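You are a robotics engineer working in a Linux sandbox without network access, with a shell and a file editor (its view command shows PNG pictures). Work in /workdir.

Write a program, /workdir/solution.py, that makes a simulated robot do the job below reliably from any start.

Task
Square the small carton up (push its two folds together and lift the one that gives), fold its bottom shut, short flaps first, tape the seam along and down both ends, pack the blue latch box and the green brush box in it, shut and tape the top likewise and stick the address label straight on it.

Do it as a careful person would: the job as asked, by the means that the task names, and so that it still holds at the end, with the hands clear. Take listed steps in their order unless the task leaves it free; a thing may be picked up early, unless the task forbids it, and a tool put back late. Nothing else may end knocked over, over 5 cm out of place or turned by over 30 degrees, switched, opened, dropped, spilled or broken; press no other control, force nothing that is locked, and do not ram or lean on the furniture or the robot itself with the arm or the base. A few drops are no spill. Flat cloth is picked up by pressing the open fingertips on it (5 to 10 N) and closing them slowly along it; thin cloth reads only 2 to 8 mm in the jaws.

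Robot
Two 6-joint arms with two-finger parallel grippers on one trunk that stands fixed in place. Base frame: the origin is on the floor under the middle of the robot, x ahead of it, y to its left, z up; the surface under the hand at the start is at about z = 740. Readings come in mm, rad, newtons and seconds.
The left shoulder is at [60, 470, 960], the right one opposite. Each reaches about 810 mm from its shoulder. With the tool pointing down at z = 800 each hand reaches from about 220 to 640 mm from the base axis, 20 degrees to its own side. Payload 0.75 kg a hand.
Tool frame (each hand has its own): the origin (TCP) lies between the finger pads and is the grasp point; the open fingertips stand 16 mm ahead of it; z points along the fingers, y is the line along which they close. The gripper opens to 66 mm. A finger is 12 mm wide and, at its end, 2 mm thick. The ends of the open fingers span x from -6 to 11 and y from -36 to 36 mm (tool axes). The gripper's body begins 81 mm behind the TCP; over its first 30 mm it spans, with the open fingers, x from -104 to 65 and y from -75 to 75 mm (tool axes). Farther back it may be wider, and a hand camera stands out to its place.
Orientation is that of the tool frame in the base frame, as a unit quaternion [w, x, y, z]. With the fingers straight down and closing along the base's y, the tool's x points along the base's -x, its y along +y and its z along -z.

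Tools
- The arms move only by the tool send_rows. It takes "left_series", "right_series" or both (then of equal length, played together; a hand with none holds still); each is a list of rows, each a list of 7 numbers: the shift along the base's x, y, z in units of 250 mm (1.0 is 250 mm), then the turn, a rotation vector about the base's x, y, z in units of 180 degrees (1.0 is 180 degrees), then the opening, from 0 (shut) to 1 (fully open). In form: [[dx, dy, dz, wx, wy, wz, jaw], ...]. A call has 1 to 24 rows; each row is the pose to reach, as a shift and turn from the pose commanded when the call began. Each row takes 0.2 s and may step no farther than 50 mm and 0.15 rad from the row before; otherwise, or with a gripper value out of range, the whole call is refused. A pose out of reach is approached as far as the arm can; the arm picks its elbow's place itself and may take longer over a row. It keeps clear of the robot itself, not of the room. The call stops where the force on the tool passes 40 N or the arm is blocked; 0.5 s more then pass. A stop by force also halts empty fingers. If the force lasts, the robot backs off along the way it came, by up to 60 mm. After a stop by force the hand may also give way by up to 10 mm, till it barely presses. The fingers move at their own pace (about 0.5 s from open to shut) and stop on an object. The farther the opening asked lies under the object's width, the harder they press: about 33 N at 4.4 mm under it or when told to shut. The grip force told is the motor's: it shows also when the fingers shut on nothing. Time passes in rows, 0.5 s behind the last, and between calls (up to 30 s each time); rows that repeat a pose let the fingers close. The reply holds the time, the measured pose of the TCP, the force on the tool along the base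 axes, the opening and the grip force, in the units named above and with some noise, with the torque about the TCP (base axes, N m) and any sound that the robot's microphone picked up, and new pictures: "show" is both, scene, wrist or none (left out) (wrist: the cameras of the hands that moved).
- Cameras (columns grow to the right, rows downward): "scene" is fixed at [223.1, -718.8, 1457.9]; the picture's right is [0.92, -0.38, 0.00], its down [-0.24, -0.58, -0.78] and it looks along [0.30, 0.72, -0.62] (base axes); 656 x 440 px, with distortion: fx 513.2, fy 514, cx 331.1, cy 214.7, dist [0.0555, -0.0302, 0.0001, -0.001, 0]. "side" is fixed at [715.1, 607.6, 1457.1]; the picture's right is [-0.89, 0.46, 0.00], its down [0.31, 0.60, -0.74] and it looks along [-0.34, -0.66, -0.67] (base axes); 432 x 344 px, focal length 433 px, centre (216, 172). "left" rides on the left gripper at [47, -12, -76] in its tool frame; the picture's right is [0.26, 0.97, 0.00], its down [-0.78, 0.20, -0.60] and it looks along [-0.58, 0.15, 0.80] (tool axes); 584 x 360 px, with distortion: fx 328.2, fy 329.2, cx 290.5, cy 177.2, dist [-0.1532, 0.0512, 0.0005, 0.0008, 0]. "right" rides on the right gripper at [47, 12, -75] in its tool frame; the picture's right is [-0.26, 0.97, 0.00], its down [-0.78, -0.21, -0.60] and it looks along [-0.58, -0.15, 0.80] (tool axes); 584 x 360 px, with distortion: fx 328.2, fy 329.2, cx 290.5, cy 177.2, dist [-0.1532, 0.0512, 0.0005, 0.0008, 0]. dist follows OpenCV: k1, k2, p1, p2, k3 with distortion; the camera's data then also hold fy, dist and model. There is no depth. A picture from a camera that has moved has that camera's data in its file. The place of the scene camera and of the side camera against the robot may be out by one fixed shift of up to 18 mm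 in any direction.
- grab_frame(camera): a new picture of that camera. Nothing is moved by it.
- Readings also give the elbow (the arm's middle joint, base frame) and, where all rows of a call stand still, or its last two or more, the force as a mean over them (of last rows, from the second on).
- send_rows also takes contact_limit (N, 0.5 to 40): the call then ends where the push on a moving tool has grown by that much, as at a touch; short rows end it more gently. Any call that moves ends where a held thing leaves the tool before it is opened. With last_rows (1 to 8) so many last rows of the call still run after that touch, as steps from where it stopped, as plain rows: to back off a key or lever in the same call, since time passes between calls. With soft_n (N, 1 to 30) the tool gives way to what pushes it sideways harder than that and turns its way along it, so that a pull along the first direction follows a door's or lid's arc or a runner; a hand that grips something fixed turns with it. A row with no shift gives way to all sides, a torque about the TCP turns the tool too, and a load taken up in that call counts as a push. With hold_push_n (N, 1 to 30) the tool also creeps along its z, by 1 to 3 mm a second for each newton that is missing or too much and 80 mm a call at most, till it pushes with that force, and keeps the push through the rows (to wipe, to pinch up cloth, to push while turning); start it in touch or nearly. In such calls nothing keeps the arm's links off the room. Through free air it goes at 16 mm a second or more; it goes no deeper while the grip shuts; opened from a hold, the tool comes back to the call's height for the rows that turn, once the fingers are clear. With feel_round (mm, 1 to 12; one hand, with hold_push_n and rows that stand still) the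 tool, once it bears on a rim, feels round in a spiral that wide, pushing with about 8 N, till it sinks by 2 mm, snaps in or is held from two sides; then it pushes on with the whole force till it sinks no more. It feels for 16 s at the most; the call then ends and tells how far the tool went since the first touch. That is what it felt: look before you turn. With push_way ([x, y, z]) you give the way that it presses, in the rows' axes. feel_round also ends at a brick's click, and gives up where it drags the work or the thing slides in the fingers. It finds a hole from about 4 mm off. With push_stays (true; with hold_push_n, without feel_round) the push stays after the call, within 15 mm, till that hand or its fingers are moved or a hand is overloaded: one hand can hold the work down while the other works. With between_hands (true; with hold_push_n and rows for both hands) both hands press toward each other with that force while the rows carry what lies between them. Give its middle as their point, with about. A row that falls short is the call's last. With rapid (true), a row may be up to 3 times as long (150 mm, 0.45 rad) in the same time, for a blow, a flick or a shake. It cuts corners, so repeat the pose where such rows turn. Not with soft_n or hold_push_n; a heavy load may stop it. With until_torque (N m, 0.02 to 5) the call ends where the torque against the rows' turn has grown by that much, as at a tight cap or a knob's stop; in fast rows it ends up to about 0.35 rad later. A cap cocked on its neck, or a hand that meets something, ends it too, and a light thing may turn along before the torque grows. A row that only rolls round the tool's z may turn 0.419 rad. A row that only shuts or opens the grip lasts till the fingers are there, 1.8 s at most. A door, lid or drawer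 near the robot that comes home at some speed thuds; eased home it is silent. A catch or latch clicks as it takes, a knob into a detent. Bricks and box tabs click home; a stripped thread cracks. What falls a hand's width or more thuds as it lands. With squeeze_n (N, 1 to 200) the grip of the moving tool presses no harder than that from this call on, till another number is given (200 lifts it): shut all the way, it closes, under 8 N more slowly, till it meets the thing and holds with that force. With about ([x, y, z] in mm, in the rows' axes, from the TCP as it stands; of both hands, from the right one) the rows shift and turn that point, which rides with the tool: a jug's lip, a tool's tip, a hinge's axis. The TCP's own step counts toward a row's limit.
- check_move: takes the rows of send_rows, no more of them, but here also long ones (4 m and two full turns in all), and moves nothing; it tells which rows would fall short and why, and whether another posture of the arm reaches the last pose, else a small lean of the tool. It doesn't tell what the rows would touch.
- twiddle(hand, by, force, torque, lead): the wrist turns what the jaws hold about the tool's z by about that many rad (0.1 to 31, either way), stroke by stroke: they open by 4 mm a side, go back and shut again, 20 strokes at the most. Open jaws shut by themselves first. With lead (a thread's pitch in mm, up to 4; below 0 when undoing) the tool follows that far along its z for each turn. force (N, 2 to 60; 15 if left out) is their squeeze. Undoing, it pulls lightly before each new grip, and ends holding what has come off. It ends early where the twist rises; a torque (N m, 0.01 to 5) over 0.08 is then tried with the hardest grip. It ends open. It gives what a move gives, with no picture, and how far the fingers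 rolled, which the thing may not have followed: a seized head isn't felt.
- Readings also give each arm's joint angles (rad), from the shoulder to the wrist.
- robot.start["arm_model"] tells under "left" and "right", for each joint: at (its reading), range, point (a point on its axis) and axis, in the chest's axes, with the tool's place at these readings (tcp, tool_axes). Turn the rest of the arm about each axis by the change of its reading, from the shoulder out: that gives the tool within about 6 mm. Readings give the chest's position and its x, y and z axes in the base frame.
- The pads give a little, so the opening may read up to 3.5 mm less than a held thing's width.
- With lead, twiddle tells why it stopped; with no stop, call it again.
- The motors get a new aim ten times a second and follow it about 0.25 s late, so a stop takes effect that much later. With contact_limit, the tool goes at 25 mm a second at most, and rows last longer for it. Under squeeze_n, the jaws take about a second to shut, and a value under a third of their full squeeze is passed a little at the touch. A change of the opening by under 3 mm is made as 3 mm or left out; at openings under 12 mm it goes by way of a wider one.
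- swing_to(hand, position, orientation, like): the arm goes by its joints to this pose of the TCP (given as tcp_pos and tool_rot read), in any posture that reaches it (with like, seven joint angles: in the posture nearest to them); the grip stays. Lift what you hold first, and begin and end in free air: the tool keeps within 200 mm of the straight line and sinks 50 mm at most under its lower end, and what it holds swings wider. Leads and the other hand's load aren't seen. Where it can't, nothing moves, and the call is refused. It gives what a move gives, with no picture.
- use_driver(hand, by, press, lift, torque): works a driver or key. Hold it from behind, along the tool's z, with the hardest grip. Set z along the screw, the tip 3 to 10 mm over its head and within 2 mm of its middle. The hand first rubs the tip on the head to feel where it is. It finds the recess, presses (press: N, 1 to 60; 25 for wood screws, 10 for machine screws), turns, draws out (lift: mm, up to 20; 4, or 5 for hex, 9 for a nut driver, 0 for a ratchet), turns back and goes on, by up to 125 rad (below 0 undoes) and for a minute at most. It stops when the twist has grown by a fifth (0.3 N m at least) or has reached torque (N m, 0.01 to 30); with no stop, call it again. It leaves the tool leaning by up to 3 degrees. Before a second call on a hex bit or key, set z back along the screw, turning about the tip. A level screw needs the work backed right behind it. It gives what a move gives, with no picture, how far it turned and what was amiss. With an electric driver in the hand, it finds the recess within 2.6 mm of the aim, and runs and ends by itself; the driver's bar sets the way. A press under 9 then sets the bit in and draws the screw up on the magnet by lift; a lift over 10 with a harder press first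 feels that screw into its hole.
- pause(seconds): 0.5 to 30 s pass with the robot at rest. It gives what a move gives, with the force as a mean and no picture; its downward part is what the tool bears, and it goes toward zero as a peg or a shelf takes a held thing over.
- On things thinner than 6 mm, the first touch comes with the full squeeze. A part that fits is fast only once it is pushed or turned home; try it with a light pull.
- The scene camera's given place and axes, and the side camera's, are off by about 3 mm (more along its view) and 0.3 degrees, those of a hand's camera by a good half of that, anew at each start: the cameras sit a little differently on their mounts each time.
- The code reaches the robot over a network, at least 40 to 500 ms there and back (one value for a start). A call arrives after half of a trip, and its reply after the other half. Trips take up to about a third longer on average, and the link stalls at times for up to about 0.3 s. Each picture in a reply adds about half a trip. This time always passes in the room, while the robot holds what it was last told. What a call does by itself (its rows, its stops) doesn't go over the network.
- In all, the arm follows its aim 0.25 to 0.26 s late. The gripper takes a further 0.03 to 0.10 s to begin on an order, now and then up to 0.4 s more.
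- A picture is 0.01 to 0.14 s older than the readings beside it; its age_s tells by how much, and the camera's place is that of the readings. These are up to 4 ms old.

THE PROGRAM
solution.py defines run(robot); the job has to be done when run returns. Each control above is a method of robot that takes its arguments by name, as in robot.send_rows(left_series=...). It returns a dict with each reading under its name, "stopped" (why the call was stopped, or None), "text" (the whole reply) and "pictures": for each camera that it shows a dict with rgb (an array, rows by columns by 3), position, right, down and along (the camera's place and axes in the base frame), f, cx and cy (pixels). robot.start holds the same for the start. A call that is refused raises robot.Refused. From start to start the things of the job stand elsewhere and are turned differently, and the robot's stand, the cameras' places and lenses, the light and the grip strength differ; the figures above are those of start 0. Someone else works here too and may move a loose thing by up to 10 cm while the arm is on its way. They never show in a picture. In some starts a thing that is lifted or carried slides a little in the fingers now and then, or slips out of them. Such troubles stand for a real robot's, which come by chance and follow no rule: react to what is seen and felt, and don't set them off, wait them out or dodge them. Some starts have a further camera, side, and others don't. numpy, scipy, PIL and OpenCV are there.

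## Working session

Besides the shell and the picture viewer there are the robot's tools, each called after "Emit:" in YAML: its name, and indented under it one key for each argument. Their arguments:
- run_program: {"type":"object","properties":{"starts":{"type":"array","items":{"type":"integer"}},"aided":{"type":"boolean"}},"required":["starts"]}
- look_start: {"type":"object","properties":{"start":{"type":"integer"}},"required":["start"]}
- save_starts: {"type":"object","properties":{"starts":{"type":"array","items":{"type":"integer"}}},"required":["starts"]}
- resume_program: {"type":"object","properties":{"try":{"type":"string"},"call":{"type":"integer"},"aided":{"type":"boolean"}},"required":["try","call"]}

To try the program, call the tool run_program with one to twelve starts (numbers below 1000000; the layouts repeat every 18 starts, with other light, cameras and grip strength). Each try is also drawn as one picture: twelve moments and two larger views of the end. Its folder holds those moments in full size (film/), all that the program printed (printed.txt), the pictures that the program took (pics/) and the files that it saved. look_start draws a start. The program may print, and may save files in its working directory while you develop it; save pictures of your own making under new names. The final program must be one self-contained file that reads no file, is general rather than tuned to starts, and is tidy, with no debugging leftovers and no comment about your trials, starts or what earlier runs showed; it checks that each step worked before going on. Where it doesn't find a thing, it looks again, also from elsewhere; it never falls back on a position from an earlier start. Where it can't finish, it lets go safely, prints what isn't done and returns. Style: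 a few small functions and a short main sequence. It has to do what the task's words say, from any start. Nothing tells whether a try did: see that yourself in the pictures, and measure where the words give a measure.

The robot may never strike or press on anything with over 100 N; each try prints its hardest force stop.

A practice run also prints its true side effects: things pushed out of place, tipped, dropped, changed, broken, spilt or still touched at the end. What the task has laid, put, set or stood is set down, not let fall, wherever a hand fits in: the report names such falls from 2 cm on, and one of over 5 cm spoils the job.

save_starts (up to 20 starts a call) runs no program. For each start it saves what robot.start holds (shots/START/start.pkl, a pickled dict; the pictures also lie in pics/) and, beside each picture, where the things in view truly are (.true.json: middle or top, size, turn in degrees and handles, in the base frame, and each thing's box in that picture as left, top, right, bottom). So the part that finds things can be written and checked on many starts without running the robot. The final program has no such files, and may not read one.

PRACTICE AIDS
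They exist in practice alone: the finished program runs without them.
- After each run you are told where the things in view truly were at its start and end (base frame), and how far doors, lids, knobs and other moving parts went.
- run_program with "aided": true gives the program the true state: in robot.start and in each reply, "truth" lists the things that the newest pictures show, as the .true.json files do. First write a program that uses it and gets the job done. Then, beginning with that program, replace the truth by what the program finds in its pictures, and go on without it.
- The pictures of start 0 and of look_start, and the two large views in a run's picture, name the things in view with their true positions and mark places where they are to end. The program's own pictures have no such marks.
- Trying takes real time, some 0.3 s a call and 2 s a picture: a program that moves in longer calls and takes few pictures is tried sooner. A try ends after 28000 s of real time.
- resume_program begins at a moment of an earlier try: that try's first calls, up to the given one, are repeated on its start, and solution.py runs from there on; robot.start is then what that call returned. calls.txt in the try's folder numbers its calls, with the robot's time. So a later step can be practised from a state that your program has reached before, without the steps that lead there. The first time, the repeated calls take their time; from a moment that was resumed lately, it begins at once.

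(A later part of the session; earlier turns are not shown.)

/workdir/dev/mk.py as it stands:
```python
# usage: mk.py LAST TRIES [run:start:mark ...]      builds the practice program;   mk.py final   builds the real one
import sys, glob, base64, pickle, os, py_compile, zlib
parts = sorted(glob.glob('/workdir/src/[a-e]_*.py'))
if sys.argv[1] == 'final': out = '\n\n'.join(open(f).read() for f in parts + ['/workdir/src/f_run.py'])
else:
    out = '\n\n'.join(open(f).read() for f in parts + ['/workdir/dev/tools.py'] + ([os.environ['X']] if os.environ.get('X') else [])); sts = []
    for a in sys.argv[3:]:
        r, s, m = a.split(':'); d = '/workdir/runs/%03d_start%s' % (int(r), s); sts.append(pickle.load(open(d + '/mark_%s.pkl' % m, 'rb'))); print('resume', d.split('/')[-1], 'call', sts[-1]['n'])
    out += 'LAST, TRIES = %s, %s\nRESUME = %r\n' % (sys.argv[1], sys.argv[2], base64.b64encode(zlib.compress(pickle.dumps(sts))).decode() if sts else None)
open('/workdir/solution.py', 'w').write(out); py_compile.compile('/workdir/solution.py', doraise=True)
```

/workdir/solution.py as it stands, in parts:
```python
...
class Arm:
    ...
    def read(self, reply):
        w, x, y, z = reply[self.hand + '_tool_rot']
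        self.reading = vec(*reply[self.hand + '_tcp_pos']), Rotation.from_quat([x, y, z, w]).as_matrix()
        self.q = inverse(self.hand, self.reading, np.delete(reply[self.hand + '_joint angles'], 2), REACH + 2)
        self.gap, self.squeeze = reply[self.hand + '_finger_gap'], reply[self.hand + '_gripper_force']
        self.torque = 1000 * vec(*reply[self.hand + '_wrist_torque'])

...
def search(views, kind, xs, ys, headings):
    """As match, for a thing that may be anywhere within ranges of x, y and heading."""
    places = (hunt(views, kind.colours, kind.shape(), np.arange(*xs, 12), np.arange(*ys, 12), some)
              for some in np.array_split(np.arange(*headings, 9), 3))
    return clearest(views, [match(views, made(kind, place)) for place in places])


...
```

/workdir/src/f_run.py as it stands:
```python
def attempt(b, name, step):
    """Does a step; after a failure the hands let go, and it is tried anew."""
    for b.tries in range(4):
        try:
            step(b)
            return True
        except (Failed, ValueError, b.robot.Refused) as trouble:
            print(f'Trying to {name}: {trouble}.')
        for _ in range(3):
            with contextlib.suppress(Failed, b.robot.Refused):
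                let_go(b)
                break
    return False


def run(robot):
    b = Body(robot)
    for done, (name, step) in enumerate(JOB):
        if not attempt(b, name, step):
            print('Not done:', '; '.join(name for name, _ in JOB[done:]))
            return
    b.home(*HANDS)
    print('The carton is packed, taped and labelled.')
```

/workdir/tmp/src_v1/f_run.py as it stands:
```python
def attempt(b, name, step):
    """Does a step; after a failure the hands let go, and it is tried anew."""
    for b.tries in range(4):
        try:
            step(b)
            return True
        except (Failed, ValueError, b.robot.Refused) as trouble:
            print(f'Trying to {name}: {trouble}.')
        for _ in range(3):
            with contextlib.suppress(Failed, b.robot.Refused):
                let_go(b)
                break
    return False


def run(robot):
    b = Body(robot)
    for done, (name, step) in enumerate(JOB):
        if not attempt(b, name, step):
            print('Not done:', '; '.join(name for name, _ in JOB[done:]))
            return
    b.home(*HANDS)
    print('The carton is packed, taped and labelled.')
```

```bash
cd /workdir; python3 dev/mk.py final; cp solution.py tmp/final_v2.py; python3 -m pyflakes solution.py 2>&1 | head; diff tmp/final_v1.py solution.py
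```

```text
python3.13: No module named pyflakes
945a946
> LID_GAP = 14                                             # of the fingers that slide a box
1085a1087,1091
> def lid_pose(box, lean, up=0.):
>     """The left fingertips on the middle of a box's top."""
>     return box_pose(box, lean, 2 * box.half[2] - 18 + up)
> 
> 
1243a1250,1258
> def grip_margins(b, box, lean):
>     poses = [box_pose(box, lean, up) for up in (0, 18, 38, 57)] + [hover_pose(box, lean)]
>     return (b.room('left', pose, SPAN, [box.kind.name]) for pose in poses)
> 
> 
> def ways_round(box):
>     return [(box.to(box.place + (0, 0, flip)), lean) for lean in (LEAN, 0, -12, 24, -24, 36, -36, 45) for flip in (0, 180)]
> 
> 
1246,1247c1261,1262
<     def margins(grip):
<         return (b.room('left', pose, SPAN, [box.kind.name]) for pose in (box_pose(*grip), box_pose(*grip, 60), hover_pose(*grip)))
---
>     return best(ways_round(box), lambda grip: grip_margins(b, *grip), 8)[0]
> 
1249c1264,1284
<     return best([(box.to(box.place + (0, 0, flip)), lean) for lean in (LEAN, 0, -12, 24, -24, 36, -36, 45) for flip in (0, 180)], margins, 8)[0]
---
> def table_margin(b, box):
>     corners = box.points()
>     return min(corners[:, 0].min() - b.front, b.edge - corners[:, 1].max()) + 12
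> 
> 
> def plan_freeing(b, box):
>     """How to press on a hemmed-in box, the nearest place to slide it to where the open hand has room, and that room."""
>     def pressing(there, lean):
>         return (b.room('left', lid_pose(there, lean, up), LID_GAP, own) for up in (0, 20, 40))
> 
>     def margins(spot):
>         yield table_margin(b, spot)
>         yield from grip_margins(b, spot, lean)
>         for there in map(box.to, np.linspace(box.place, spot.place, 5)[1:]):
>             yield 22 + 4 * min(b.clearance(there.points(9), own) - tightest, *pressing(there, lean))
> 
>     own = [box.kind.name]
>     (box, lean), room = best(ways_round(box), lambda way: pressing(*way), 8)
>     tightest = min(b.clearance(box.points(9), own), 6)
>     spot, gained = best(around(box, grid(range(-80, 81, 10), range(-80, 81, 10), [0])), margins, 20)
>     return box, lean, spot, min(gained, 22 + 8 * room)
1267c1302
<     yield min(corners[:, 0].min() - b.front, b.edge - corners[:, 1].max()) + 12
---
>     yield table_margin(b, spot)
1311,1312c1346,1361
< def take_box(b, kind):
<     """Lifts a box with the left hand; gives it headed as it is held, and the hand's lean."""
---
> def free_box(b, box, room):
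>     """Slides a box under the left fingertips, if that gives the open hand more room than it has. False if not."""
>     box, lean, spot, gained = plan_freeing(b, box)
>     if gained < room + 5:
>         return False
>     b.travel({'left': lid_pose(box, lean, 70)}, {'left': LID_GAP / SPAN})
>     b.trim('left')
>     b.move({'left': lid_pose(box, lean)}, 8, push={'left': -8 * Z})
>     b.move({'left': moved(lid_pose(spot, lean), 5 * unit(spot.centre - box.centre))}, 5)
>     b.shift({'left': 70 * Z}, 10, push={'left': 0 * Z})
>     locate(b, ['left'], spot)
>     return True
> 
> 
> def reach_box(b, kind):
>     """Brings the open left hand over a box; gives the box headed as it will be held, and the hand's lean."""
1317a1367,1373
>     box = approach(b, 'left', b.found[kind.name], hover)
>     planned, lean = grips[-1]
>     return box.to((*box.centre[:2], nearest(box.heading, planned.heading))), lean
> 
> 
> def take_box(b, kind):
>     """Lifts a box with the left hand; gives it headed as it is held, and the hand's lean."""
1321,1323c1377,1381
<     box = approach(b, 'left', b.found[kind.name], hover)
<     planned, lean = grips[-1]
<     box = box.to((*box.centre[:2], nearest(box.heading, planned.heading)))
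---
>     box, lean = reach_box(b, kind)
>     for _ in range(2):
>         room = min(grip_margins(b, box, lean))
>         if room < 4 + 3 * b.tries and free_box(b, box, room):
>             box, lean = reach_box(b, kind)
1324a1383
>     check(b.left.miss[2] < 12, f'something is in the way to the {kind.name}')
```

```bash
cd /workdir; sed -n 1,140p runs/065_start145/log.txt | cut -c1-200 | sed -n 1,120p; nproc; free -g
```

```text
#71 217s t look:764 L(358 155 895) e(0 0 -2) F(1 -1 -1) g66 w2 b[0 0 0 0] t[0 ? 0 0] C(438 -84 742) h-119
   SEE blue box guess (357 155 145) -> [356.6 154.6 145.1]  False -0.74 0 ('true', [424.0, 149.0, 760.0], 47.0, 0)
   SEE blue box guess (427 155 145) -> [421.  153.4 137.7]  True 0.94 371 ('true', [424.0, 149.0, 760.0], 47.0, 0)
#73 223s t approach:838 L(402 170 827) e(0 0 -2) F(-1 0 0) g66 w2 b[0 0 0 0] t[0 ? 0 0] C(438 -84 742) h-119
   SEE blue box guess (421 153 138) -> [419.9 153.3 137.5]  True 0.98 182 ('true', [424.0, 149.0, 760.0], 47.0, 0)
#76 227s t free_box:1351 L(420 153 847) e(0 0 -3) F(-2 2 -1) g14 w2 b[0 0 0 0] t[0 ? 0 0] C(438 -84 742) h-119
#79 233s m free_box:1353 L(418 156 781) e(-2 2 1) F(-3 4 14) g14 w2 b[0 0 0 0] t[0 ? 0 0] C(438 -84 742) h-119
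#80 236s m free_box:1354 L(379 145 781) e(4 3 1) F(4 1 8) g14 w2 b[0 0 0 0] t[0 ? 0 0] C(438 -84 742) h-119
#81 239s m free_box:1355 L(375 143 848) e(0 1 -2) F(2 -1 -1) g14 w2 b[0 0 0 0] t[0 ? 0 0] C(438 -84 742) h-119
#83 246s t look:764 L(381 144 895) e(0 0 -1) F(0 -1 -1) g66 w2 b[0 0 0 0] t[0 ? 0 0] C(438 -84 742) h-119
   SEE blue box guess (380 143 138) -> [382.9 141.2 138.2]  True 0.96 280 ('true', [386.0, 139.0, 760.0], 48.0, 0)
#86 254s t approach:838 L(363 160 826) e(-1 2 -3) F(0 1 -2) g66 w2 b[0 0 0 0] t[0 ? 0 0] C(438 -84 742) h-119
   SEE blue box guess (383 141 138) -> [382.  142.  138.3]  True 0.91 231 ('true', [386.0, 139.0, 760.0], 48.0, 0)
#89 258s m take_box:1382 L(384 141 791) e(2 -1 -2) F(4 -2 -1) g66 w2 b[0 0 0 0] t[0 ? 0 0] C(438 -84 742) h-119
#93 264s m take_box:1385 L(380 144 758) e(-2 2 0) F(-1 2 -1) g66 w2 b[0 0 0 0] t[0 ? 0 0] C(438 -84 742) h-119
#94 266s g take_box:1386 L(380 143 759) e(-2 1 1) F(0 -1 1) g49 w2 b[0 0 0 0] t[0 ? 0 0] C(438 -84 742) h-119
#95 268s m take_box:1389 L(380 144 816) e(-2 1 -2) F(1 -2 -2) g49 w2 b[0 0 0 0] t[0 ? 0 0] C(438 -84 742) h-119
#96 272s t set_box:1399 L(343 231 827) e(-1 1 -1) F(0 0 -1) g49 w2 b[0 0 0 0] t[0 ? 0 0] C(438 -84 742) h-119
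#97 274s m set_box:1400 L(343 231 800) e(-1 1 0) F(-1 0 0) g49 w2 b[0 0 0 0] t[0 ? 0 0] C(438 -84 742) h-119
#98 275s m set_box:1402 L(343 230 769) e(-1 0 -1) F(-1 -1 -1) g49 w2 b[0 0 0 0] t[0 ? 0 0] C(438 -84 742) h-119
#99 277s m set_box:1403 L(345 230 758) e(1 0 1) F(-2 2 6) g49 w2 b[0 0 0 0] t[0 ? 0 0] C(438 -84 742) h-119
#100 279s g set_box:1405 L(345 230 759) e(1 0 2) F(-2 1 0) g56 w2 b[0 0 0 0] t[0 ? 0 0] C(438 -84 742) h-119
#101 281s m set_box:1406 L(344 230 782) e(0 0 -1) F(2 -1 -1) g56 w2 b[0 0 0 0] t[0 ? 0 0] C(438 -84 742) h-119
#102 283s m set_box:1407 L(343 231 827) e(-1 1 -1) F(1 0 -2) g56 w2 b[0 0 0 0] t[0 ? 0 0] C(438 -84 742) h-119
#104 290s t look:764 L(535 101 890) e(-1 2 -2) F(0 1 0) g64 w2 b[0 0 0 0] t[0 ? 0 0] C(438 -84 742) h-119
   SEE green box guess (536 98 -8) -> [536.2  98.7  -7.2]  True 0.95 252 ('true', [539.0, 93.0, 756.0], 82.0, 0)
#107 297s t approach:838 L(511 102 827) e(0 0 -2) F(1 -1 0) g64 w2 b[0 0 0 0] t[0 ? 0 0] C(438 -84 742) h-119
   SEE green box guess (536 99 -7) -> [534.8  97.9  -7.3]  True 0.97 217 ('true', [539.0, 93.0, 756.0], 82.0, 0)
#110 301s m take_box:1382 L(535 97 794) e(0 -1 1) F(5 -6 2) g64 w2 b[0 0 0 0] t[0 ? 0 0] C(438 -84 742) h-119
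#111 303s m take_box:1385 L(533 98 756) e(-2 0 -2) F(-2 1 0) g64 w2 b[0 0 0 0] t[0 ? 0 0] C(438 -84 742) h-119
#112 305s g take_box:1386 L(534 98 756) e(-1 0 -2) F(-3 4 0) g44 w2 b[0 0 0 0] t[0 ? 0 0] C(438 -84 742) h-119
#113 307s m take_box:1389 L(532 99 811) e(-3 1 -7) F(-1 1 -2) g44 w2 b[0 0 0 0] t[0 ? 0 0] C(438 -84 742) h-119
#115 318s t set_box:1399 L(628 292 824) e(-1 2 -4) F(-2 0 -2) g44 w2 b[0 0 0 0] t[0 ? 0 0] C(438 -84 742) h-119
#116 320s m set_box:1400 L(625 291 799) e(-4 1 -1) F(-6 2 -2) g44 w2 b[0 0 0 0] t[0 ? 0 0] C(438 -84 742) h-119
#120 326s m set_box:1402 L(629 290 769) e(0 0 -1) F(-10 3 0) g44 w2 b[0 0 0 0] t[0 ? 0 0] C(438 -84 742) h-119
#121 328s m set_box:1403 L(629 289 757) e(0 0 0) F(-4 1 2) g44 w2 b[0 0 0 0] t[0 ? 0 0] C(438 -84 742) h-119
#122 330s g set_box:1405 L(629 289 757) e(0 0 0) F(-2 1 1) g50 w2 b[0 0 0 0] t[0 ? 0 0] C(438 -84 742) h-119
#123 332s m set_box:1406 L(629 289 776) e(0 -1 -7) F(7 -2 -1) g50 w2 b[0 0 0 0] t[0 ? 0 0] C(438 -84 742) h-119
#124 334s m set_box:1407 L(629 289 823) e(0 -1 -5) F(12 -4 0) g50 w2 b[0 0 ? 0] t[0 ? 0 0] C(438 -84 742) h-119
#125 338s t make_room:1422 L(311 370 999) e(1 0 -1) F(4 -1 2) g66 w2 b[? 0 0 0] t[0 ? 0 0] C(438 -84 742) h-119
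ROOM MADE
#127 345s t look:764 L(629 291 889) e(1 0 -4) F(7 -2 0) g66 w2 b[0 0 0 0] t[0 ? 0 0] C(438 -84 742) h-119
   SEE green box guess (629 290 120) -> [630.3 289.2 119.7]  True 0.97 259 ('true', [635.0, 282.0, 756.0], 29.0, 0)
HEM green box feeder [630.3 289.2 119.7] -> [604.3 275.2 119.7] 0
#130 356s t hem:2179 L(630 289 839) e(0 0 -3) F(10 -3 1) g14 w2 b[0 0 ? 0] t[0 ? 0 0] C(438 -84 742) h-119
#134 363s m hem:2180 L(628 290 774) e(-2 1 2) F(-13 4 7) g14 w2 b[0 0 0 0] t[0 ? 0 0] C(438 -84 742) h-119
#135 366s m hem:2181 L(602 276 774) e(2 3 2) F(4 1 8) g14 w2 b[0 0 0 0] t[0 ? 0 0] C(438 -84 742) h-119
#136 368s m hem:2182 L(599 273 842) e(-1 0 0) F(-2 0 -2) g14 w2 b[0 0 0 0] t[0 ? 0 0] C(438 -84 742) h-119
#138 376s t look:764 L(602 275 889) e(-1 0 -4) F(2 -1 0) g66 w2 b[0 0 0 0] t[0 ? 0 0] C(438 -84 742) h-119
   SEE green box guess (604 275 120) -> [604.6 275.1 120.3]  True 0.97 224 ('true', [609.0, 268.0, 756.0], 30.0, 0)
TAKE
#141 387s t approach:838 L(609 266 831) e(-1 0 -2) F(0 0 0) g66 w2 b[0 0 0 0] t[0 ? 0 0] C(438 -84 742) h-119
   SEE green box guess (605 275 120) -> [605.7 274.2 120.4]  True 0.98 175 ('true', [609.0, 268.0, 756.0], 30.0, 0)
#144 396s t free_box:1351 L(605 275 838) e(-1 1 -4) F(-7 3 -2) g13 w2 b[0 0 0 0] t[0 ? 0 0] C(438 -84 742) h-119
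#148 403s m free_box:1353 L(604 275 774) e(-1 1 2) F(-12 5 4) g13 w2 b[0 0 0 0] t[0 ? 0 0] C(438 -84 742) h-119
#149 406s m free_box:1354 L(638 293 774) e(-1 -4 2) F(-10 2 5) g13 w2 b[0 0 ? 0] t[0 ? 0 0] C(438 -84 742) h-119
#150 409s m free_box:1355 L(640 297 842) e(1 0 0) F(0 1 -1) g13 w2 b[0 0 0 0] t[0 ? 0 0] C(438 -84 742) h-119
#152 416s t look:764 L(634 294 890) e(0 0 -3) F(-4 3 -2) g64 w2 b[0 0 0 0] t[0 ? 0 0] C(438 -84 742) h-119
   SEE green box guess (636 294 480) -> [640.2 292.8 480.6]  True 0.97 245 ('true', [646.0, 285.0, 756.0], 29.0, 0)
#155 423s t approach:838 L(625 316 823) e(-2 1 -6) F(-4 2 -1) g64 w2 b[0 0 0 0] t[0 ? 0 0] C(438 -84 742) h-119
   SEE green box guess (640 293 481) -> [640.8 292.  479.6]  True 0.96 238 ('true', [646.0, 285.0, 756.0], 29.0, 0)
#159 428s m take_box:1382 L(641 292 794) e(0 0 1) F(10 -3 0) g64 w2 b[0 0 ? 0] t[0 ? 0 0] C(438 -84 742) h-119
#160 430s m take_box:1385 L(641 291 762) e(0 0 4) F(-10 4 -1) g64 w2 b[0 0 ? 0] t[0 ? 0 0] C(438 -84 742) h-119
#161 432s g take_box:1386 L(643 291 762) e(2 -1 4) F(13 -3 4) g44 w2 b[0 0 ? 0] t[0 ? 0 0] C(438 -84 742) h-119
#162 434s m take_box:1389 L(641 292 816) e(0 0 -2) F(11 -3 0) g44 w2 b[0 0 ? 0] t[0 ? 0 0] C(438 -84 742) h-119
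#163 436s t set_box:1399 L(626 290 822) e(-2 0 -6) F(-7 2 -2) g44 w2 b[0 0 ? 0] t[0 ? 0 0] C(438 -84 742) h-119
#164 437s m set_box:1400 L(628 289 797) e(-1 -1 -3) F(-8 3 -1) g44 w2 b[0 0 0 0] t[0 ? 0 0] C(438 -84 742) h-119
#168 443s m set_box:1402 L(628 290 772) e(-1 0 2) F(-10 3 -2) g44 w2 b[0 0 0 0] t[0 ? 0 0] C(438 -84 742) h-119
#169 445s m set_box:1403 L(630 290 763) e(1 0 6) F(-8 3 0) g44 w2 b[0 0 0 0] t[0 ? 0 0] C(438 -84 742) h-119
#170 447s g set_box:1405 L(630 289 763) e(1 -1 6) F(-5 1 0) g50 w2 b[0 0 0 0] t[0 ? 0 0] C(438 -84 742) h-119
#171 449s m set_box:1406 L(630 290 784) e(1 0 1) F(7 -3 -2) g50 w2 b[0 0 0 0] t[0 ? 0 0] C(438 -84 742) h-119
#172 451s m set_box:1407 L(630 291 829) e(1 1 1) F(-1 0 -1) g50 w2 b[0 0 ? 0] t[0 ? 0 0] C(438 -84 742) h-119
PARKED
#173 455s t look:764 L(345 231 897) e(1 2 0) F(0 0 -1) g64 w2 b[0 0 0 0] t[0 ? 0 0] C(438 -84 742) h-119
   SEE blue box guess (344 230 150) -> [347.5 228.5 149.9]  True 0.95 273 ('true', [352.0, 226.0, 760.0], 59.0, 0)
HEM blue box feeder [347.5 228.5 149.9] -> [429.5 148.5 149.9] -0.18884849042398422
#176 467s t look:764 L(629 291 891) e(1 0 -1) F(0 0 -1) g64 w2 b[0 0 0 0] t[0 ? 0 0] C(438 -84 742) h-119
   SEE green box guess (629 290 480) -> [630.5 291.4 480.1]  True 0.97 231 ('true', [635.0, 284.0, 756.0], 30.0, 0)
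HEM green box blue box [630.5 291.4 480.1] -> [490.5 199.4 480.1] -38.0
#179 478s t look:764 L(349 227 893) e(2 0 -3) F(4 -4 0) g64 w2 b[0 0 0 0] t[0 ? 0 0] C(438 -84 742) h-119
   SEE blue box guess (347 229 150) -> [347.3 228.3 149.9]  True 0.96 238 ('true', [352.0, 226.0, 760.0], 59.0, 0)
HEM blue box green box [347.3 228.3 149.9] -> [519.3 382.3 149.9] -30.99369217107884
#181 485s t run:2191 L(309 371 999) e(-1 1 -1) F(1 0 -2) g64 R(310 -370 1000) e(0 0 0) F(2 0 1) g66 w2 b[? 0 0 0] t[0 ? 0 0] C(438 -84 742) h-119
2
               total        used        free      shared  buff/cache   available
Mem:               3           0           3           0           0           3
Swap:              0           0           0
```

```bash
cd /workdir; python3 - <<'E'
import ast, builtins, symtable, re
src = open('solution.py').read()
top = symtable.symtable(src, 's', 'exec')
defined = {s.get_name() for s in top.get_symbols() if s.is_assigned() or s.is_imported() or s.is_namespace()} | set(dir(builtins))
used = set()
def walk(t):
    for s in t.get_symbols():
        if s.is_referenced() and (s.is_global() or t is top):
            used.add(s.get_name())
            if s.get_name() not in defined: print('undefined', s.get_name(), t.get_name())
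    for c in t.get_children(): walk(c)
walk(top)
print('unused', sorted(defined - set(dir(builtins)) - used))
print([l for l in src.splitlines() if re.search(r'truth|open\(|pickle|log\(|start \d', l)])
E
tail -30 solution.py
```

```text
unused ['run']
["           'green': (-0.65, -0.33), 'yellow': (0.16, -0.95), 'orange': (0.33, -0.7)}    # log(R/G), log(B/G)", '        tint = np.log(self.rgb[..., ::2] / self.rgb[..., 1:2])', "            images = np.log(view.rgb[..., 1]), 1. * view.free, 1. * (view.shows['table'] & (view.bright > 0.5))", '        tones = cv2.blur(np.log(view.rgb) @ (1.25, -1, 0), (3, 3))']
       ('pack the green box', lambda b: pack(b, GREEN)),
       ('fold the top shut', shut),
       ('tape the top', tape),
       ('stick the label on', stick_label),
       ('put the tape gun back', tidy_gun))


def attempt(b, name, step):
    """Does a step; after a failure the hands let go, and it is tried anew."""
    for b.tries in range(4):
        try:
            step(b)
            return True
        except (Failed, ValueError, b.robot.Refused) as trouble:
            print(f'Trying to {name}: {trouble}.')
        for _ in range(3):
            with contextlib.suppress(Failed, b.robot.Refused):
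                let_go(b)
                break
    return False


def run(robot):
    b = Body(robot)
    for done, (name, step) in enumerate(JOB):
        if not attempt(b, name, step):
            print('Not done:', '; '.join(name for name, _ in JOB[done:]))
            return
    b.home(*HANDS)
    print('The carton is packed, taped and labelled.')
```

Emit:
run_program:
  starts: [217,218,219,220,221,222,223,224,225,226,227,228]

```text
start 217: the program ran to its end; ended at 1623 s after 566 calls; force stops 0; side effects: none; picture: runs/066_start217/film.png
truly, at the start (base frame, mm): blue latch box middle [360.0, 152.0, 760.0], turned 55.0 degrees; small carton inside top [399.0, -62.0, 818.0], turned -119.0 degrees; green brush box middle [539.0, 93.0, 756.0], turned 82.0 degrees; address label middle [484.0, 229.0, 815.0], turned -72.0 degrees; small carton back bottom flap middle [288.0, -172.0, 751.0], turned to 0.0 degrees (shut 90.0, open 0.0); small carton right bottom flap middle [275.0, -205.0, 744.0], turned to -0.0 degrees (shut 90.0, open 0.0); small carton front bottom flap middle [361.0, -41.0, 742.0], turned to 0.0 degrees (shut 90.0, open 0.0); small carton back wall middle [366.0, -215.0, 751.0], turned to 178.0 degrees (shut 90.0, open 0.0); label feeder middle [509.0, 237.0, 777.0], turned -72.0 degrees; small carton left bottom flap middle [381.0, -12.0, 748.0], turned to 0.0 degrees (shut 90.0, open 0.0); small carton right wall middle [349.0, -246.0, 744.0], turned to 2.0 degrees (shut 90.0, open 0.0); small carton left wall middle [455.0, -53.0, 748.0], turned to 2.0 degrees (shut 90.0, open 0.0); small carton back top flap middle [444.0, -258.0, 751.0], turned to 0.0 degrees (shut 90.0, open 0.0); small carton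 right top flap middle [423.0, -287.0, 744.0], turned to -0.0 degrees (shut 90.0, open 0.0); small carton front top flap middle [516.0, -127.0, 742.0], turned to 0.0 degrees (shut 90.0, open 0.0); small carton left top flap middle [530.0, -94.0, 748.0], turned to 0.0 degrees (shut 90.0, open 0.0)
truly, at the end (base frame, mm): small carton middle [341.0, -151.0, 793.0], turned 133.0 degrees; blue latch box middle [418.0, -71.0, 767.0], turned 41.0 degrees; small carton inside top [397.0, -99.0, 748.0], turned 133.0 degrees; green brush box middle [367.0, -119.0, 763.0], turned 42.0 degrees; address label middle [424.0, -76.0, 845.0], turned -136.0 degrees; small carton front top flap middle [369.0, -125.0, 843.0], turned to 90.1 degrees (shut 90.0, open 0.0); small carton left top flap middle [445.0, -152.0, 835.0], turned to 96.5 degrees (shut 90.0, open 0.0); yellow tape gun middle [459.0, -516.0, 769.0], turned -6.0 degrees; label feeder middle [509.0, 237.0, 777.0], turned -72.0 degrees; small carton left wall middle [472.0, -178.0, 792.0], turned to 87.8 degrees (shut 90.0, open 0.0); small carton back top flap middle [422.0, -68.0, 843.0], turned to 90.4 degrees (shut 90.0, open 0.0); small carton front bottom flap middle [369.0, -125.0, 742.0], turned to 89.9 degrees (shut 90.0, open 0.0); small carton left bottom flap middle [445.0, -151.0, 746.0], turned to 89.7 degrees (shut 90.0, open 0.0); small carton right top flap middle [346.0, -42.0, 836.0], turned to 94.6 degrees (shut 90.0, open 0.0); small carton back wall middle [450.0, -42.0, 792.0], turned to 92.2 degrees (shut 90.0, open 0.0); small carton back bottom flap middle [422.0, -68.0, 742.0], turned to 89.9 degrees (shut 90.0, open 0.0)
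truly, parts that move: small carton back bottom flap turns from 90 (shut) to 0 (open) degrees: 0 at the start, -68.4 to 90.5 on the way, 89.9 at the end; small carton right bottom flap turns from 90 (shut) to 0 (open) degrees: -0 at the start, -4.7 to 161.8 on the way, 89.7 at the end; small carton front bottom flap turns from 90 (shut) to 0 (open) degrees: 0 at the start, -67 to 90.5 on the way, 89.9 at the end; small carton back wall turns from 90 (shut) to 0 (open) degrees: 178 at the start, 45 to 178 on the way, 92.2 at the end; small carton left bottom flap turns from 90 (shut) to 0 (open) degrees: 0 at the start, 0 to 164.8 on the way, 89.7 at the end; small carton right wall turns from 90 (shut) to 0 (open) degrees: 2 at the start, 2 to 135 on the way, 87.8 at the end; small carton left wall turns from 90 (shut) to 0 (open) degrees: 2 at the start, 2 to 135 on the way, 87.8 at the end; small carton back top flap turns from 90 (shut) to 0 (open) degrees: 0 at the start, -66.9 to 90.5 on the way, 90.4 at the end
The carton is packed, taped and labelled.

start 218: the program ran to its end; ended at 1495 s after 575 calls; force stops 0; side effects: none; picture: runs/066_start218/film.png
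truly, at the start (base frame, mm): small carton middle [437.0, -281.0, 742.0], turned -90.0 degrees; blue latch box middle [279.0, -82.0, 760.0], turned -36.0 degrees; small carton inside top [393.0, -281.0, 818.0], turned -90.0 degrees; green brush box middle [351.0, 115.0, 756.0], turned 119.0 degrees; address label middle [537.0, -43.0, 815.0], turned -59.0 degrees; small carton back wall middle [438.0, -431.0, 751.0], turned to 178.0 degrees (shut 90.0, open 0.0); small carton back bottom flap middle [349.0, -431.0, 751.0], turned to 0.0 degrees (shut 90.0, open 0.0); small carton front bottom flap middle [349.0, -281.0, 742.0], turned to 0.0 degrees (shut 90.0, open 0.0); small carton left wall middle [437.0, -246.0, 748.0], turned to 2.0 degrees (shut 90.0, open 0.0); small carton left bottom flap middle [352.0, -246.0, 748.0], turned to 0.0 degrees (shut 90.0, open 0.0); small carton right wall middle [438.0, -466.0, 744.0], turned to 2.0 degrees (shut 90.0, open 0.0); small carton right bottom flap middle [353.0, -466.0, 744.0], turned to -0.0 degrees (shut 90.0, open 0.0); small carton back top flap middle [527.0, -430.0, 751.0], turned to 0.0 degrees (shut 90.0, open 0.0); small carton front top flap middle [526.0, -280.0, 742.0], turned to 0.0 degrees (shut 90.0, open 0.0); small carton left top flap middle [522.0, -245.0, 748.0], turned to 0.0 degrees (shut 90.0, open 0.0); small carton right top flap middle [523.0, -465.0, 744.0], turned to -0.0 degrees (shut 90.0, open 0.0)
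truly, at the end (base frame, mm): small carton middle [288.0, -5.0, 793.0], turned 145.0 degrees; blue latch box middle [345.0, 88.0, 767.0], turned 54.0 degrees; small carton inside top [332.0, 57.0, 748.0], turned 145.0 degrees; green brush box middle [304.0, 32.0, 762.0], turned -126.0 degrees; address label middle [302.0, 40.0, 846.0], turned 55.0 degrees; small carton right top flap middle [270.0, 103.0, 837.0], turned to 92.8 degrees (shut 90.0, open 0.0); small carton back top flap middle [349.0, 93.0, 843.0], turned to 90.0 degrees (shut 90.0, open 0.0); small carton back wall middle [371.0, 124.0, 792.0], turned to 92.5 degrees (shut 90.0, open 0.0); small carton right wall middle [238.0, 124.0, 792.0], turned to 87.5 degrees (shut 90.0, open 0.0); small carton front top flap middle [310.0, 26.0, 843.0], turned to 90.3 degrees (shut 90.0, open 0.0); small carton back bottom flap middle [349.0, 93.0, 742.0], turned to 90.0 degrees (shut 90.0, open 0.0); small carton left top flap middle [389.0, 15.0, 836.0], turned to 94.7 degrees (shut 90.0, open 0.0); small carton front bottom flap middle [310.0, 26.0, 742.0], turned to 90.0 degrees (shut 90.0, open 0.0); small carton left wall middle [421.0, -5.0, 792.0], turned to 87.5 degrees (shut 90.0, open 0.0); yellow tape gun middle [493.0, -708.0, 769.0], turned 37.0 degrees
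truly, parts that move: small carton back wall turns from 90 (shut) to 0 (open) degrees: 178 at the start, 45 to 178 on the way, 92.5 at the end; small carton back bottom flap turns from 90 (shut) to 0 (open) degrees: 0 at the start, -68.8 to 90.4 on the way, 90 at the end; small carton front bottom flap turns from 90 (shut) to 0 (open) degrees: 0 at the start, -67.1 to 90.4 on the way, 90 at the end; small carton left wall turns from 90 (shut) to 0 (open) degrees: 2 at the start, 2 to 135 on the way, 87.5 at the end; small carton left bottom flap turns from 90 (shut) to 0 (open) degrees: 0 at the start, 0 to 163.5 on the way, 89.7 at the end; small carton right wall turns from 90 (shut) to 0 (open) degrees: 2 at the start, 2 to 135 on the way, 87.5 at the end; small carton right bottom flap turns from 90 (shut) to 0 (open) degrees: -0 at the start, -5.2 to 162.2 on the way, 89.7 at the end; small carton back top flap turns from 90 (shut) to 0 (open) degrees: 0 at the start, -67.6 to 90.4 on the way, 90 at the end
The carton is packed, taped and labelled.

start 219: the program ran to its end; ended at 1559 s after 569 calls; force stops 0; side effects: none; picture: runs/066_start219/film.png
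truly, at the start (base frame, mm): small carton middle [392.0, -154.0, 742.0], turned -72.0 degrees; blue latch box middle [308.0, 186.0, 760.0], turned 28.0 degrees; small carton inside top [350.0, -168.0, 818.0], turned -72.0 degrees; green brush box middle [290.0, 360.0, 756.0], turned -15.0 degrees; address label middle [469.0, 243.0, 815.0], turned -83.0 degrees; small carton left wall middle [381.0, -121.0, 748.0], turned to 2.0 degrees (shut 90.0, open 0.0); small carton left bottom flap middle [301.0, -148.0, 748.0], turned to 0.0 degrees (shut 90.0, open 0.0); small carton front bottom flap middle [308.0, -182.0, 742.0], turned to 0.0 degrees (shut 90.0, open 0.0); small carton left top flap middle [462.0, -94.0, 748.0], turned to 0.0 degrees (shut 90.0, open 0.0); small carton front top flap middle [477.0, -126.0, 742.0], turned to 0.0 degrees (shut 90.0, open 0.0); small carton back wall middle [440.0, -296.0, 751.0], turned to 178.0 degrees (shut 90.0, open 0.0); small carton back bottom flap middle [355.0, -324.0, 751.0], turned to 0.0 degrees (shut 90.0, open 0.0); small carton back top flap middle [524.0, -268.0, 751.0], turned to 0.0 degrees (shut 90.0, open 0.0); label feeder middle [495.0, 246.0, 777.0], turned -83.0 degrees; carton leaflet middle [703.0, -119.0, 873.0], turned -95.0 degrees
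truly, at the end (base frame, mm): small carton middle [317.0, -160.0, 793.0], turned 136.0 degrees; blue latch box middle [392.0, -80.0, 767.0], turned 43.0 degrees; small carton inside top [371.0, -105.0, 748.0], turned 136.0 degrees; green brush box middle [344.0, -130.0, 763.0], turned 45.0 degrees; address label middle [396.0, -82.0, 845.0], turned -134.0 degrees; small carton front top flap middle [344.0, -133.0, 843.0], turned to 90.1 degrees (shut 90.0, open 0.0); small carton left top flap middle [421.0, -155.0, 836.0], turned to 94.7 degrees (shut 90.0, open 0.0); label feeder middle [495.0, 246.0, 777.0], turned -83.0 degrees; small carton left wall middle [449.0, -181.0, 792.0], turned to 87.8 degrees (shut 90.0, open 0.0); yellow tape gun middle [477.0, -507.0, 769.0], turned 3.0 degrees; small carton back top flap middle [394.0, -73.0, 843.0], turned to 90.4 degrees (shut 90.0, open 0.0); small carton left bottom flap middle [421.0, -155.0, 745.0], turned to 89.7 degrees (shut 90.0, open 0.0); small carton front bottom flap middle [344.0, -133.0, 742.0], turned to 90.0 degrees (shut 90.0, open 0.0); small carton right top flap middle [317.0, -51.0, 836.0], turned to 94.6 degrees (shut 90.0, open 0.0); small carton back wall middle [421.0, -46.0, 792.0], turned to 92.2 degrees (shut 90.0, open 0.0); small carton right wall middle [289.0, -25.0, 792.0], turned to 87.8 degrees (shut 90.0, open 0.0)
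truly, parts that move: small carton left wall turns from 90 (shut) to 0 (open) degrees: 2 at the start, 2 to 135 on the way, 87.8 at the end; small carton left bottom flap turns from 90 (shut) to 0 (open) degrees: 0 at the start, 0 to 164.9 on the way, 89.7 at the end; small carton front bottom flap turns from 90 (shut) to 0 (open) degrees: 0 at the start, -67.7 to 90.5 on the way, 90 at the end; small carton left top flap turns from 90 (shut) to 0 (open) degrees: 0 at the start, 0 to 163.4 on the way, 94.7 at the end; small carton front top flap turns from 90 (shut) to 0 (open) degrees: 0 at the start, -68.1 to 90.5 on the way, 90.1 at the end; small carton back wall turns from 90 (shut) to 0 (open) degrees: 178 at the start, 45 to 178 on the way, 92.2 at the end; small carton back bottom flap turns from 90 (shut) to 0 (open) degrees: 0 at the start, -68.1 to 90.5 on the way, 90 at the end; small carton back top flap turns from 90 (shut) to 0 (open) degrees: 0 at the start, -67.6 to 90.5 on the way, 90.4 at the end
Trying to tape the bottom: the tape gun has slipped out of the right hand.
The carton is packed, taped and labelled.

start 220: the program ran to its end; ended at 1397 s after 554 calls; force stops 0; side effects: none; picture: runs/066_start220/film.png
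truly, at the start (base frame, mm): blue latch box middle [407.0, -3.0, 760.0], turned 99.0 degrees; small carton inside top [512.0, -216.0, 818.0], turned -115.0 degrees; green brush box middle [372.0, 112.0, 756.0], turned 62.0 degrees; address label middle [562.0, 137.0, 815.0], turned -95.0 degrees; small carton back bottom flap middle [409.0, -334.0, 751.0], turned to 0.0 degrees (shut 90.0, open 0.0); small carton right bottom flap middle [398.0, -367.0, 744.0], turned to -0.0 degrees (shut 90.0, open 0.0); small carton back wall middle [490.0, -371.0, 751.0], turned to 178.0 degrees (shut 90.0, open 0.0); small carton front bottom flap middle [472.0, -198.0, 742.0], turned to 0.0 degrees (shut 90.0, open 0.0); small carton left bottom flap middle [490.0, -167.0, 748.0], turned to 0.0 degrees (shut 90.0, open 0.0); small carton right wall middle [475.0, -403.0, 744.0], turned to 2.0 degrees (shut 90.0, open 0.0); small carton left wall middle [567.0, -203.0, 748.0], turned to 2.0 degrees (shut 90.0, open 0.0); label feeder middle [588.0, 135.0, 777.0], turned -95.0 degrees; small carton back top flap middle [570.0, -408.0, 751.0], turned to 0.0 degrees (shut 90.0, open 0.0); small carton right top flap middle [552.0, -439.0, 744.0], turned to -0.0 degrees (shut 90.0, open 0.0); small carton front top flap middle [633.0, -272.0, 742.0], turned to 0.0 degrees (shut 90.0, open 0.0); small carton left top flap middle [644.0, -239.0, 748.0], turned to 0.0 degrees (shut 90.0, open 0.0)
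truly, at the end (base frame, mm): small carton middle [342.0, -155.0, 793.0], turned 134.0 degrees; blue latch box middle [418.0, -77.0, 767.0], turned 43.0 degrees; small carton inside top [397.0, -102.0, 748.0], turned 134.0 degrees; green brush box middle [368.0, -125.0, 763.0], turned 43.0 degrees; address label middle [427.0, -79.0, 845.0], turned -136.0 degrees; small carton front top flap middle [370.0, -129.0, 843.0], turned to 90.1 degrees (shut 90.0, open 0.0); small carton left top flap middle [446.0, -154.0, 836.0], turned to 94.5 degrees (shut 90.0, open 0.0); small carton left wall middle [473.0, -181.0, 792.0], turned to 87.9 degrees (shut 90.0, open 0.0); small carton back top flap middle [422.0, -72.0, 843.0], turned to 90.4 degrees (shut 90.0, open 0.0); small carton front bottom flap middle [370.0, -129.0, 742.0], turned to 89.9 degrees (shut 90.0, open 0.0); small carton left bottom flap middle [446.0, -154.0, 746.0], turned to 89.7 degrees (shut 90.0, open 0.0); small carton back wall middle [449.0, -45.0, 792.0], turned to 92.1 degrees (shut 90.0, open 0.0); small carton back bottom flap middle [422.0, -72.0, 742.0], turned to 89.9 degrees (shut 90.0, open 0.0); yellow tape gun middle [526.0, -635.0, 769.0], turned 22.0 degrees; label feeder middle [588.0, 135.0, 777.0], turned -95.0 degrees
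truly, parts that move: small carton back bottom flap turns from 90 (shut) to 0 (open) degrees: 0 at the start, -68.4 to 90.5 on the way, 89.9 at the end; small carton right bottom flap turns from 90 (shut) to 0 (open) degrees: -0 at the start, -5.3 to 163.7 on the way, 89.7 at the end; small carton back wall turns from 90 (shut) to 0 (open) degrees: 178 at the start, 45 to 178 on the way, 92.1 at the end; small carton front bottom flap turns from 90 (shut) to 0 (open) degrees: 0 at the start, -68.2 to 90.5 on the way, 89.9 at the end; small carton left bottom flap turns from 90 (shut) to 0 (open) degrees: 0 at the start, 0 to 164.3 on the way, 89.7 at the end; small carton right wall turns from 90 (shut) to 0 (open) degrees: 2 at the start, 2 to 135 on the way, 87.9 at the end; small carton left wall turns from 90 (shut) to 0 (open) degrees: 2 at the start, 2 to 135 on the way, 87.9 at the end; small carton back top flap turns from 90 (shut) to 0 (open) degrees: 0 at the start, -67.4 to 90.5 on the way, 90.4 at the end
The carton is packed, taped and labelled.

start 221: the program ran to its end; ended at 1339 s after 526 calls; force stops 0; side effects: none; picture: runs/066_start221/film.png
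truly, at the start (base frame, mm): small carton middle [435.0, -81.0, 742.0], turned -98.0 degrees; blue latch box middle [351.0, 107.0, 760.0], turned 63.0 degrees; small carton inside top [391.0, -75.0, 818.0], turned -98.0 degrees; green brush box middle [364.0, 261.0, 756.0], turned 37.0 degrees; address label middle [586.0, 214.0, 815.0], turned -84.0 degrees; label feeder middle [611.0, 216.0, 777.0], turned -84.0 degrees; small carton left bottom flap middle [355.0, -35.0, 748.0], turned to 0.0 degrees (shut 90.0, open 0.0); small carton left wall middle [440.0, -47.0, 748.0], turned to 2.0 degrees (shut 90.0, open 0.0); small carton front bottom flap middle [347.0, -69.0, 742.0], turned to 0.0 degrees (shut 90.0, open 0.0); small carton back bottom flap middle [326.0, -218.0, 751.0], turned to 0.0 degrees (shut 90.0, open 0.0); small carton right bottom flap middle [325.0, -253.0, 744.0], turned to -0.0 degrees (shut 90.0, open 0.0); small carton left top flap middle [524.0, -58.0, 748.0], turned to 0.0 degrees (shut 90.0, open 0.0); small carton back wall middle [414.0, -230.0, 751.0], turned to 178.0 degrees (shut 90.0, open 0.0); small carton right wall middle [409.0, -265.0, 744.0], turned to 2.0 degrees (shut 90.0, open 0.0); small carton front top flap middle [523.0, -94.0, 742.0], turned to 0.0 degrees (shut 90.0, open 0.0); small carton back top flap middle [502.0, -242.0, 751.0], turned to 0.0 degrees (shut 90.0, open 0.0)
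truly, at the end (base frame, mm): small carton middle [347.0, -154.0, 793.0], turned 134.0 degrees; blue latch box middle [423.0, -72.0, 767.0], turned 43.0 degrees; small carton inside top [401.0, -100.0, 748.0], turned 134.0 degrees; green brush box middle [377.0, -126.0, 763.0], turned 42.0 degrees; address label middle [427.0, -81.0, 845.0], turned -136.0 degrees; small carton front top flap middle [374.0, -127.0, 843.0], turned to 90.2 degrees (shut 90.0, open 0.0); small carton left top flap middle [451.0, -152.0, 836.0], turned to 95.2 degrees (shut 90.0, open 0.0); small carton left wall middle [478.0, -178.0, 792.0], turned to 88.0 degrees (shut 90.0, open 0.0); yellow tape gun middle [531.0, -469.0, 769.0], turned 6.0 degrees; small carton back top flap middle [426.0, -69.0, 843.0], turned to 90.4 degrees (shut 90.0, open 0.0); small carton front bottom flap middle [374.0, -127.0, 742.0], turned to 89.9 degrees (shut 90.0, open 0.0); small carton left bottom flap middle [450.0, -152.0, 746.0], turned to 89.7 degrees (shut 90.0, open 0.0); label feeder middle [611.0, 216.0, 777.0], turned -84.0 degrees; small carton back wall middle [453.0, -43.0, 792.0], turned to 92.0 degrees (shut 90.0, open 0.0); small carton back bottom flap middle [426.0, -70.0, 742.0], turned to 89.9 degrees (shut 90.0, open 0.0)
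truly, parts that move: small carton left bottom flap turns from 90 (shut) to 0 (open) degrees: 0 at the start, 0 to 162.4 on the way, 89.7 at the end; small carton left wall turns from 90 (shut) to 0 (open) degrees: 2 at the start, 2 to 135 on the way, 88 at the end; small carton front bottom flap turns from 90 (shut) to 0 (open) degrees: 0 at the start, -66.1 to 90.5 on the way, 89.9 at the end; small carton back bottom flap turns from 90 (shut) to 0 (open) degrees: 0 at the start, -68 to 90.6 on the way, 89.9 at the end; small carton right bottom flap turns from 90 (shut) to 0 (open) degrees: -0 at the start, -3.8 to 163.2 on the way, 89.7 at the end; small carton left top flap turns from 90 (shut) to 0 (open) degrees: 0 at the start, 0 to 164 on the way, 95.2 at the end; small carton back wall turns from 90 (shut) to 0 (open) degrees: 178 at the start, 45 to 178 on the way, 92 at the end; small carton right wall turns from 90 (shut) to 0 (open) degrees: 2 at the start, 2 to 135 on the way, 88 at the end
The carton is packed, taped and labelled.

start 222: the program ran to its end; ended at 1091 s after 431 calls; force stops 0; side effects: none; picture: runs/066_start222/film.png
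truly, at the start (base frame, mm): small carton middle [375.0, -116.0, 742.0], turned -64.0 degrees; blue latch box middle [442.0, 82.0, 760.0], turned -79.0 degrees; small carton inside top [334.0, -136.0, 818.0], turned -64.0 degrees; green brush box middle [310.0, 111.0, 756.0], turned 170.0 degrees; address label middle [581.0, 147.0, 815.0], turned -83.0 degrees; small carton back wall middle [440.0, -251.0, 751.0], turned to 178.0 degrees (shut 90.0, open 0.0); small carton left wall middle [359.0, -85.0, 748.0], turned to 2.0 degrees (shut 90.0, open 0.0); small carton front bottom flap middle [295.0, -155.0, 742.0], turned to 0.0 degrees (shut 90.0, open 0.0); small carton back bottom flap middle [360.0, -290.0, 751.0], turned to 0.0 degrees (shut 90.0, open 0.0); small carton left bottom flap middle [283.0, -122.0, 748.0], turned to 0.0 degrees (shut 90.0, open 0.0); small carton front top flap middle [454.0, -78.0, 742.0], turned to 0.0 degrees (shut 90.0, open 0.0); small carton back top flap middle [520.0, -212.0, 751.0], turned to 0.0 degrees (shut 90.0, open 0.0); small carton right bottom flap middle [379.0, -320.0, 744.0], turned to -0.0 degrees (shut 90.0, open 0.0); small carton left top flap middle [436.0, -48.0, 748.0], turned to 0.0 degrees (shut 90.0, open 0.0); label feeder middle [607.0, 150.0, 777.0], turned -83.0 degrees; carton leaflet middle [760.0, -167.0, 873.0], turned -99.0 degrees
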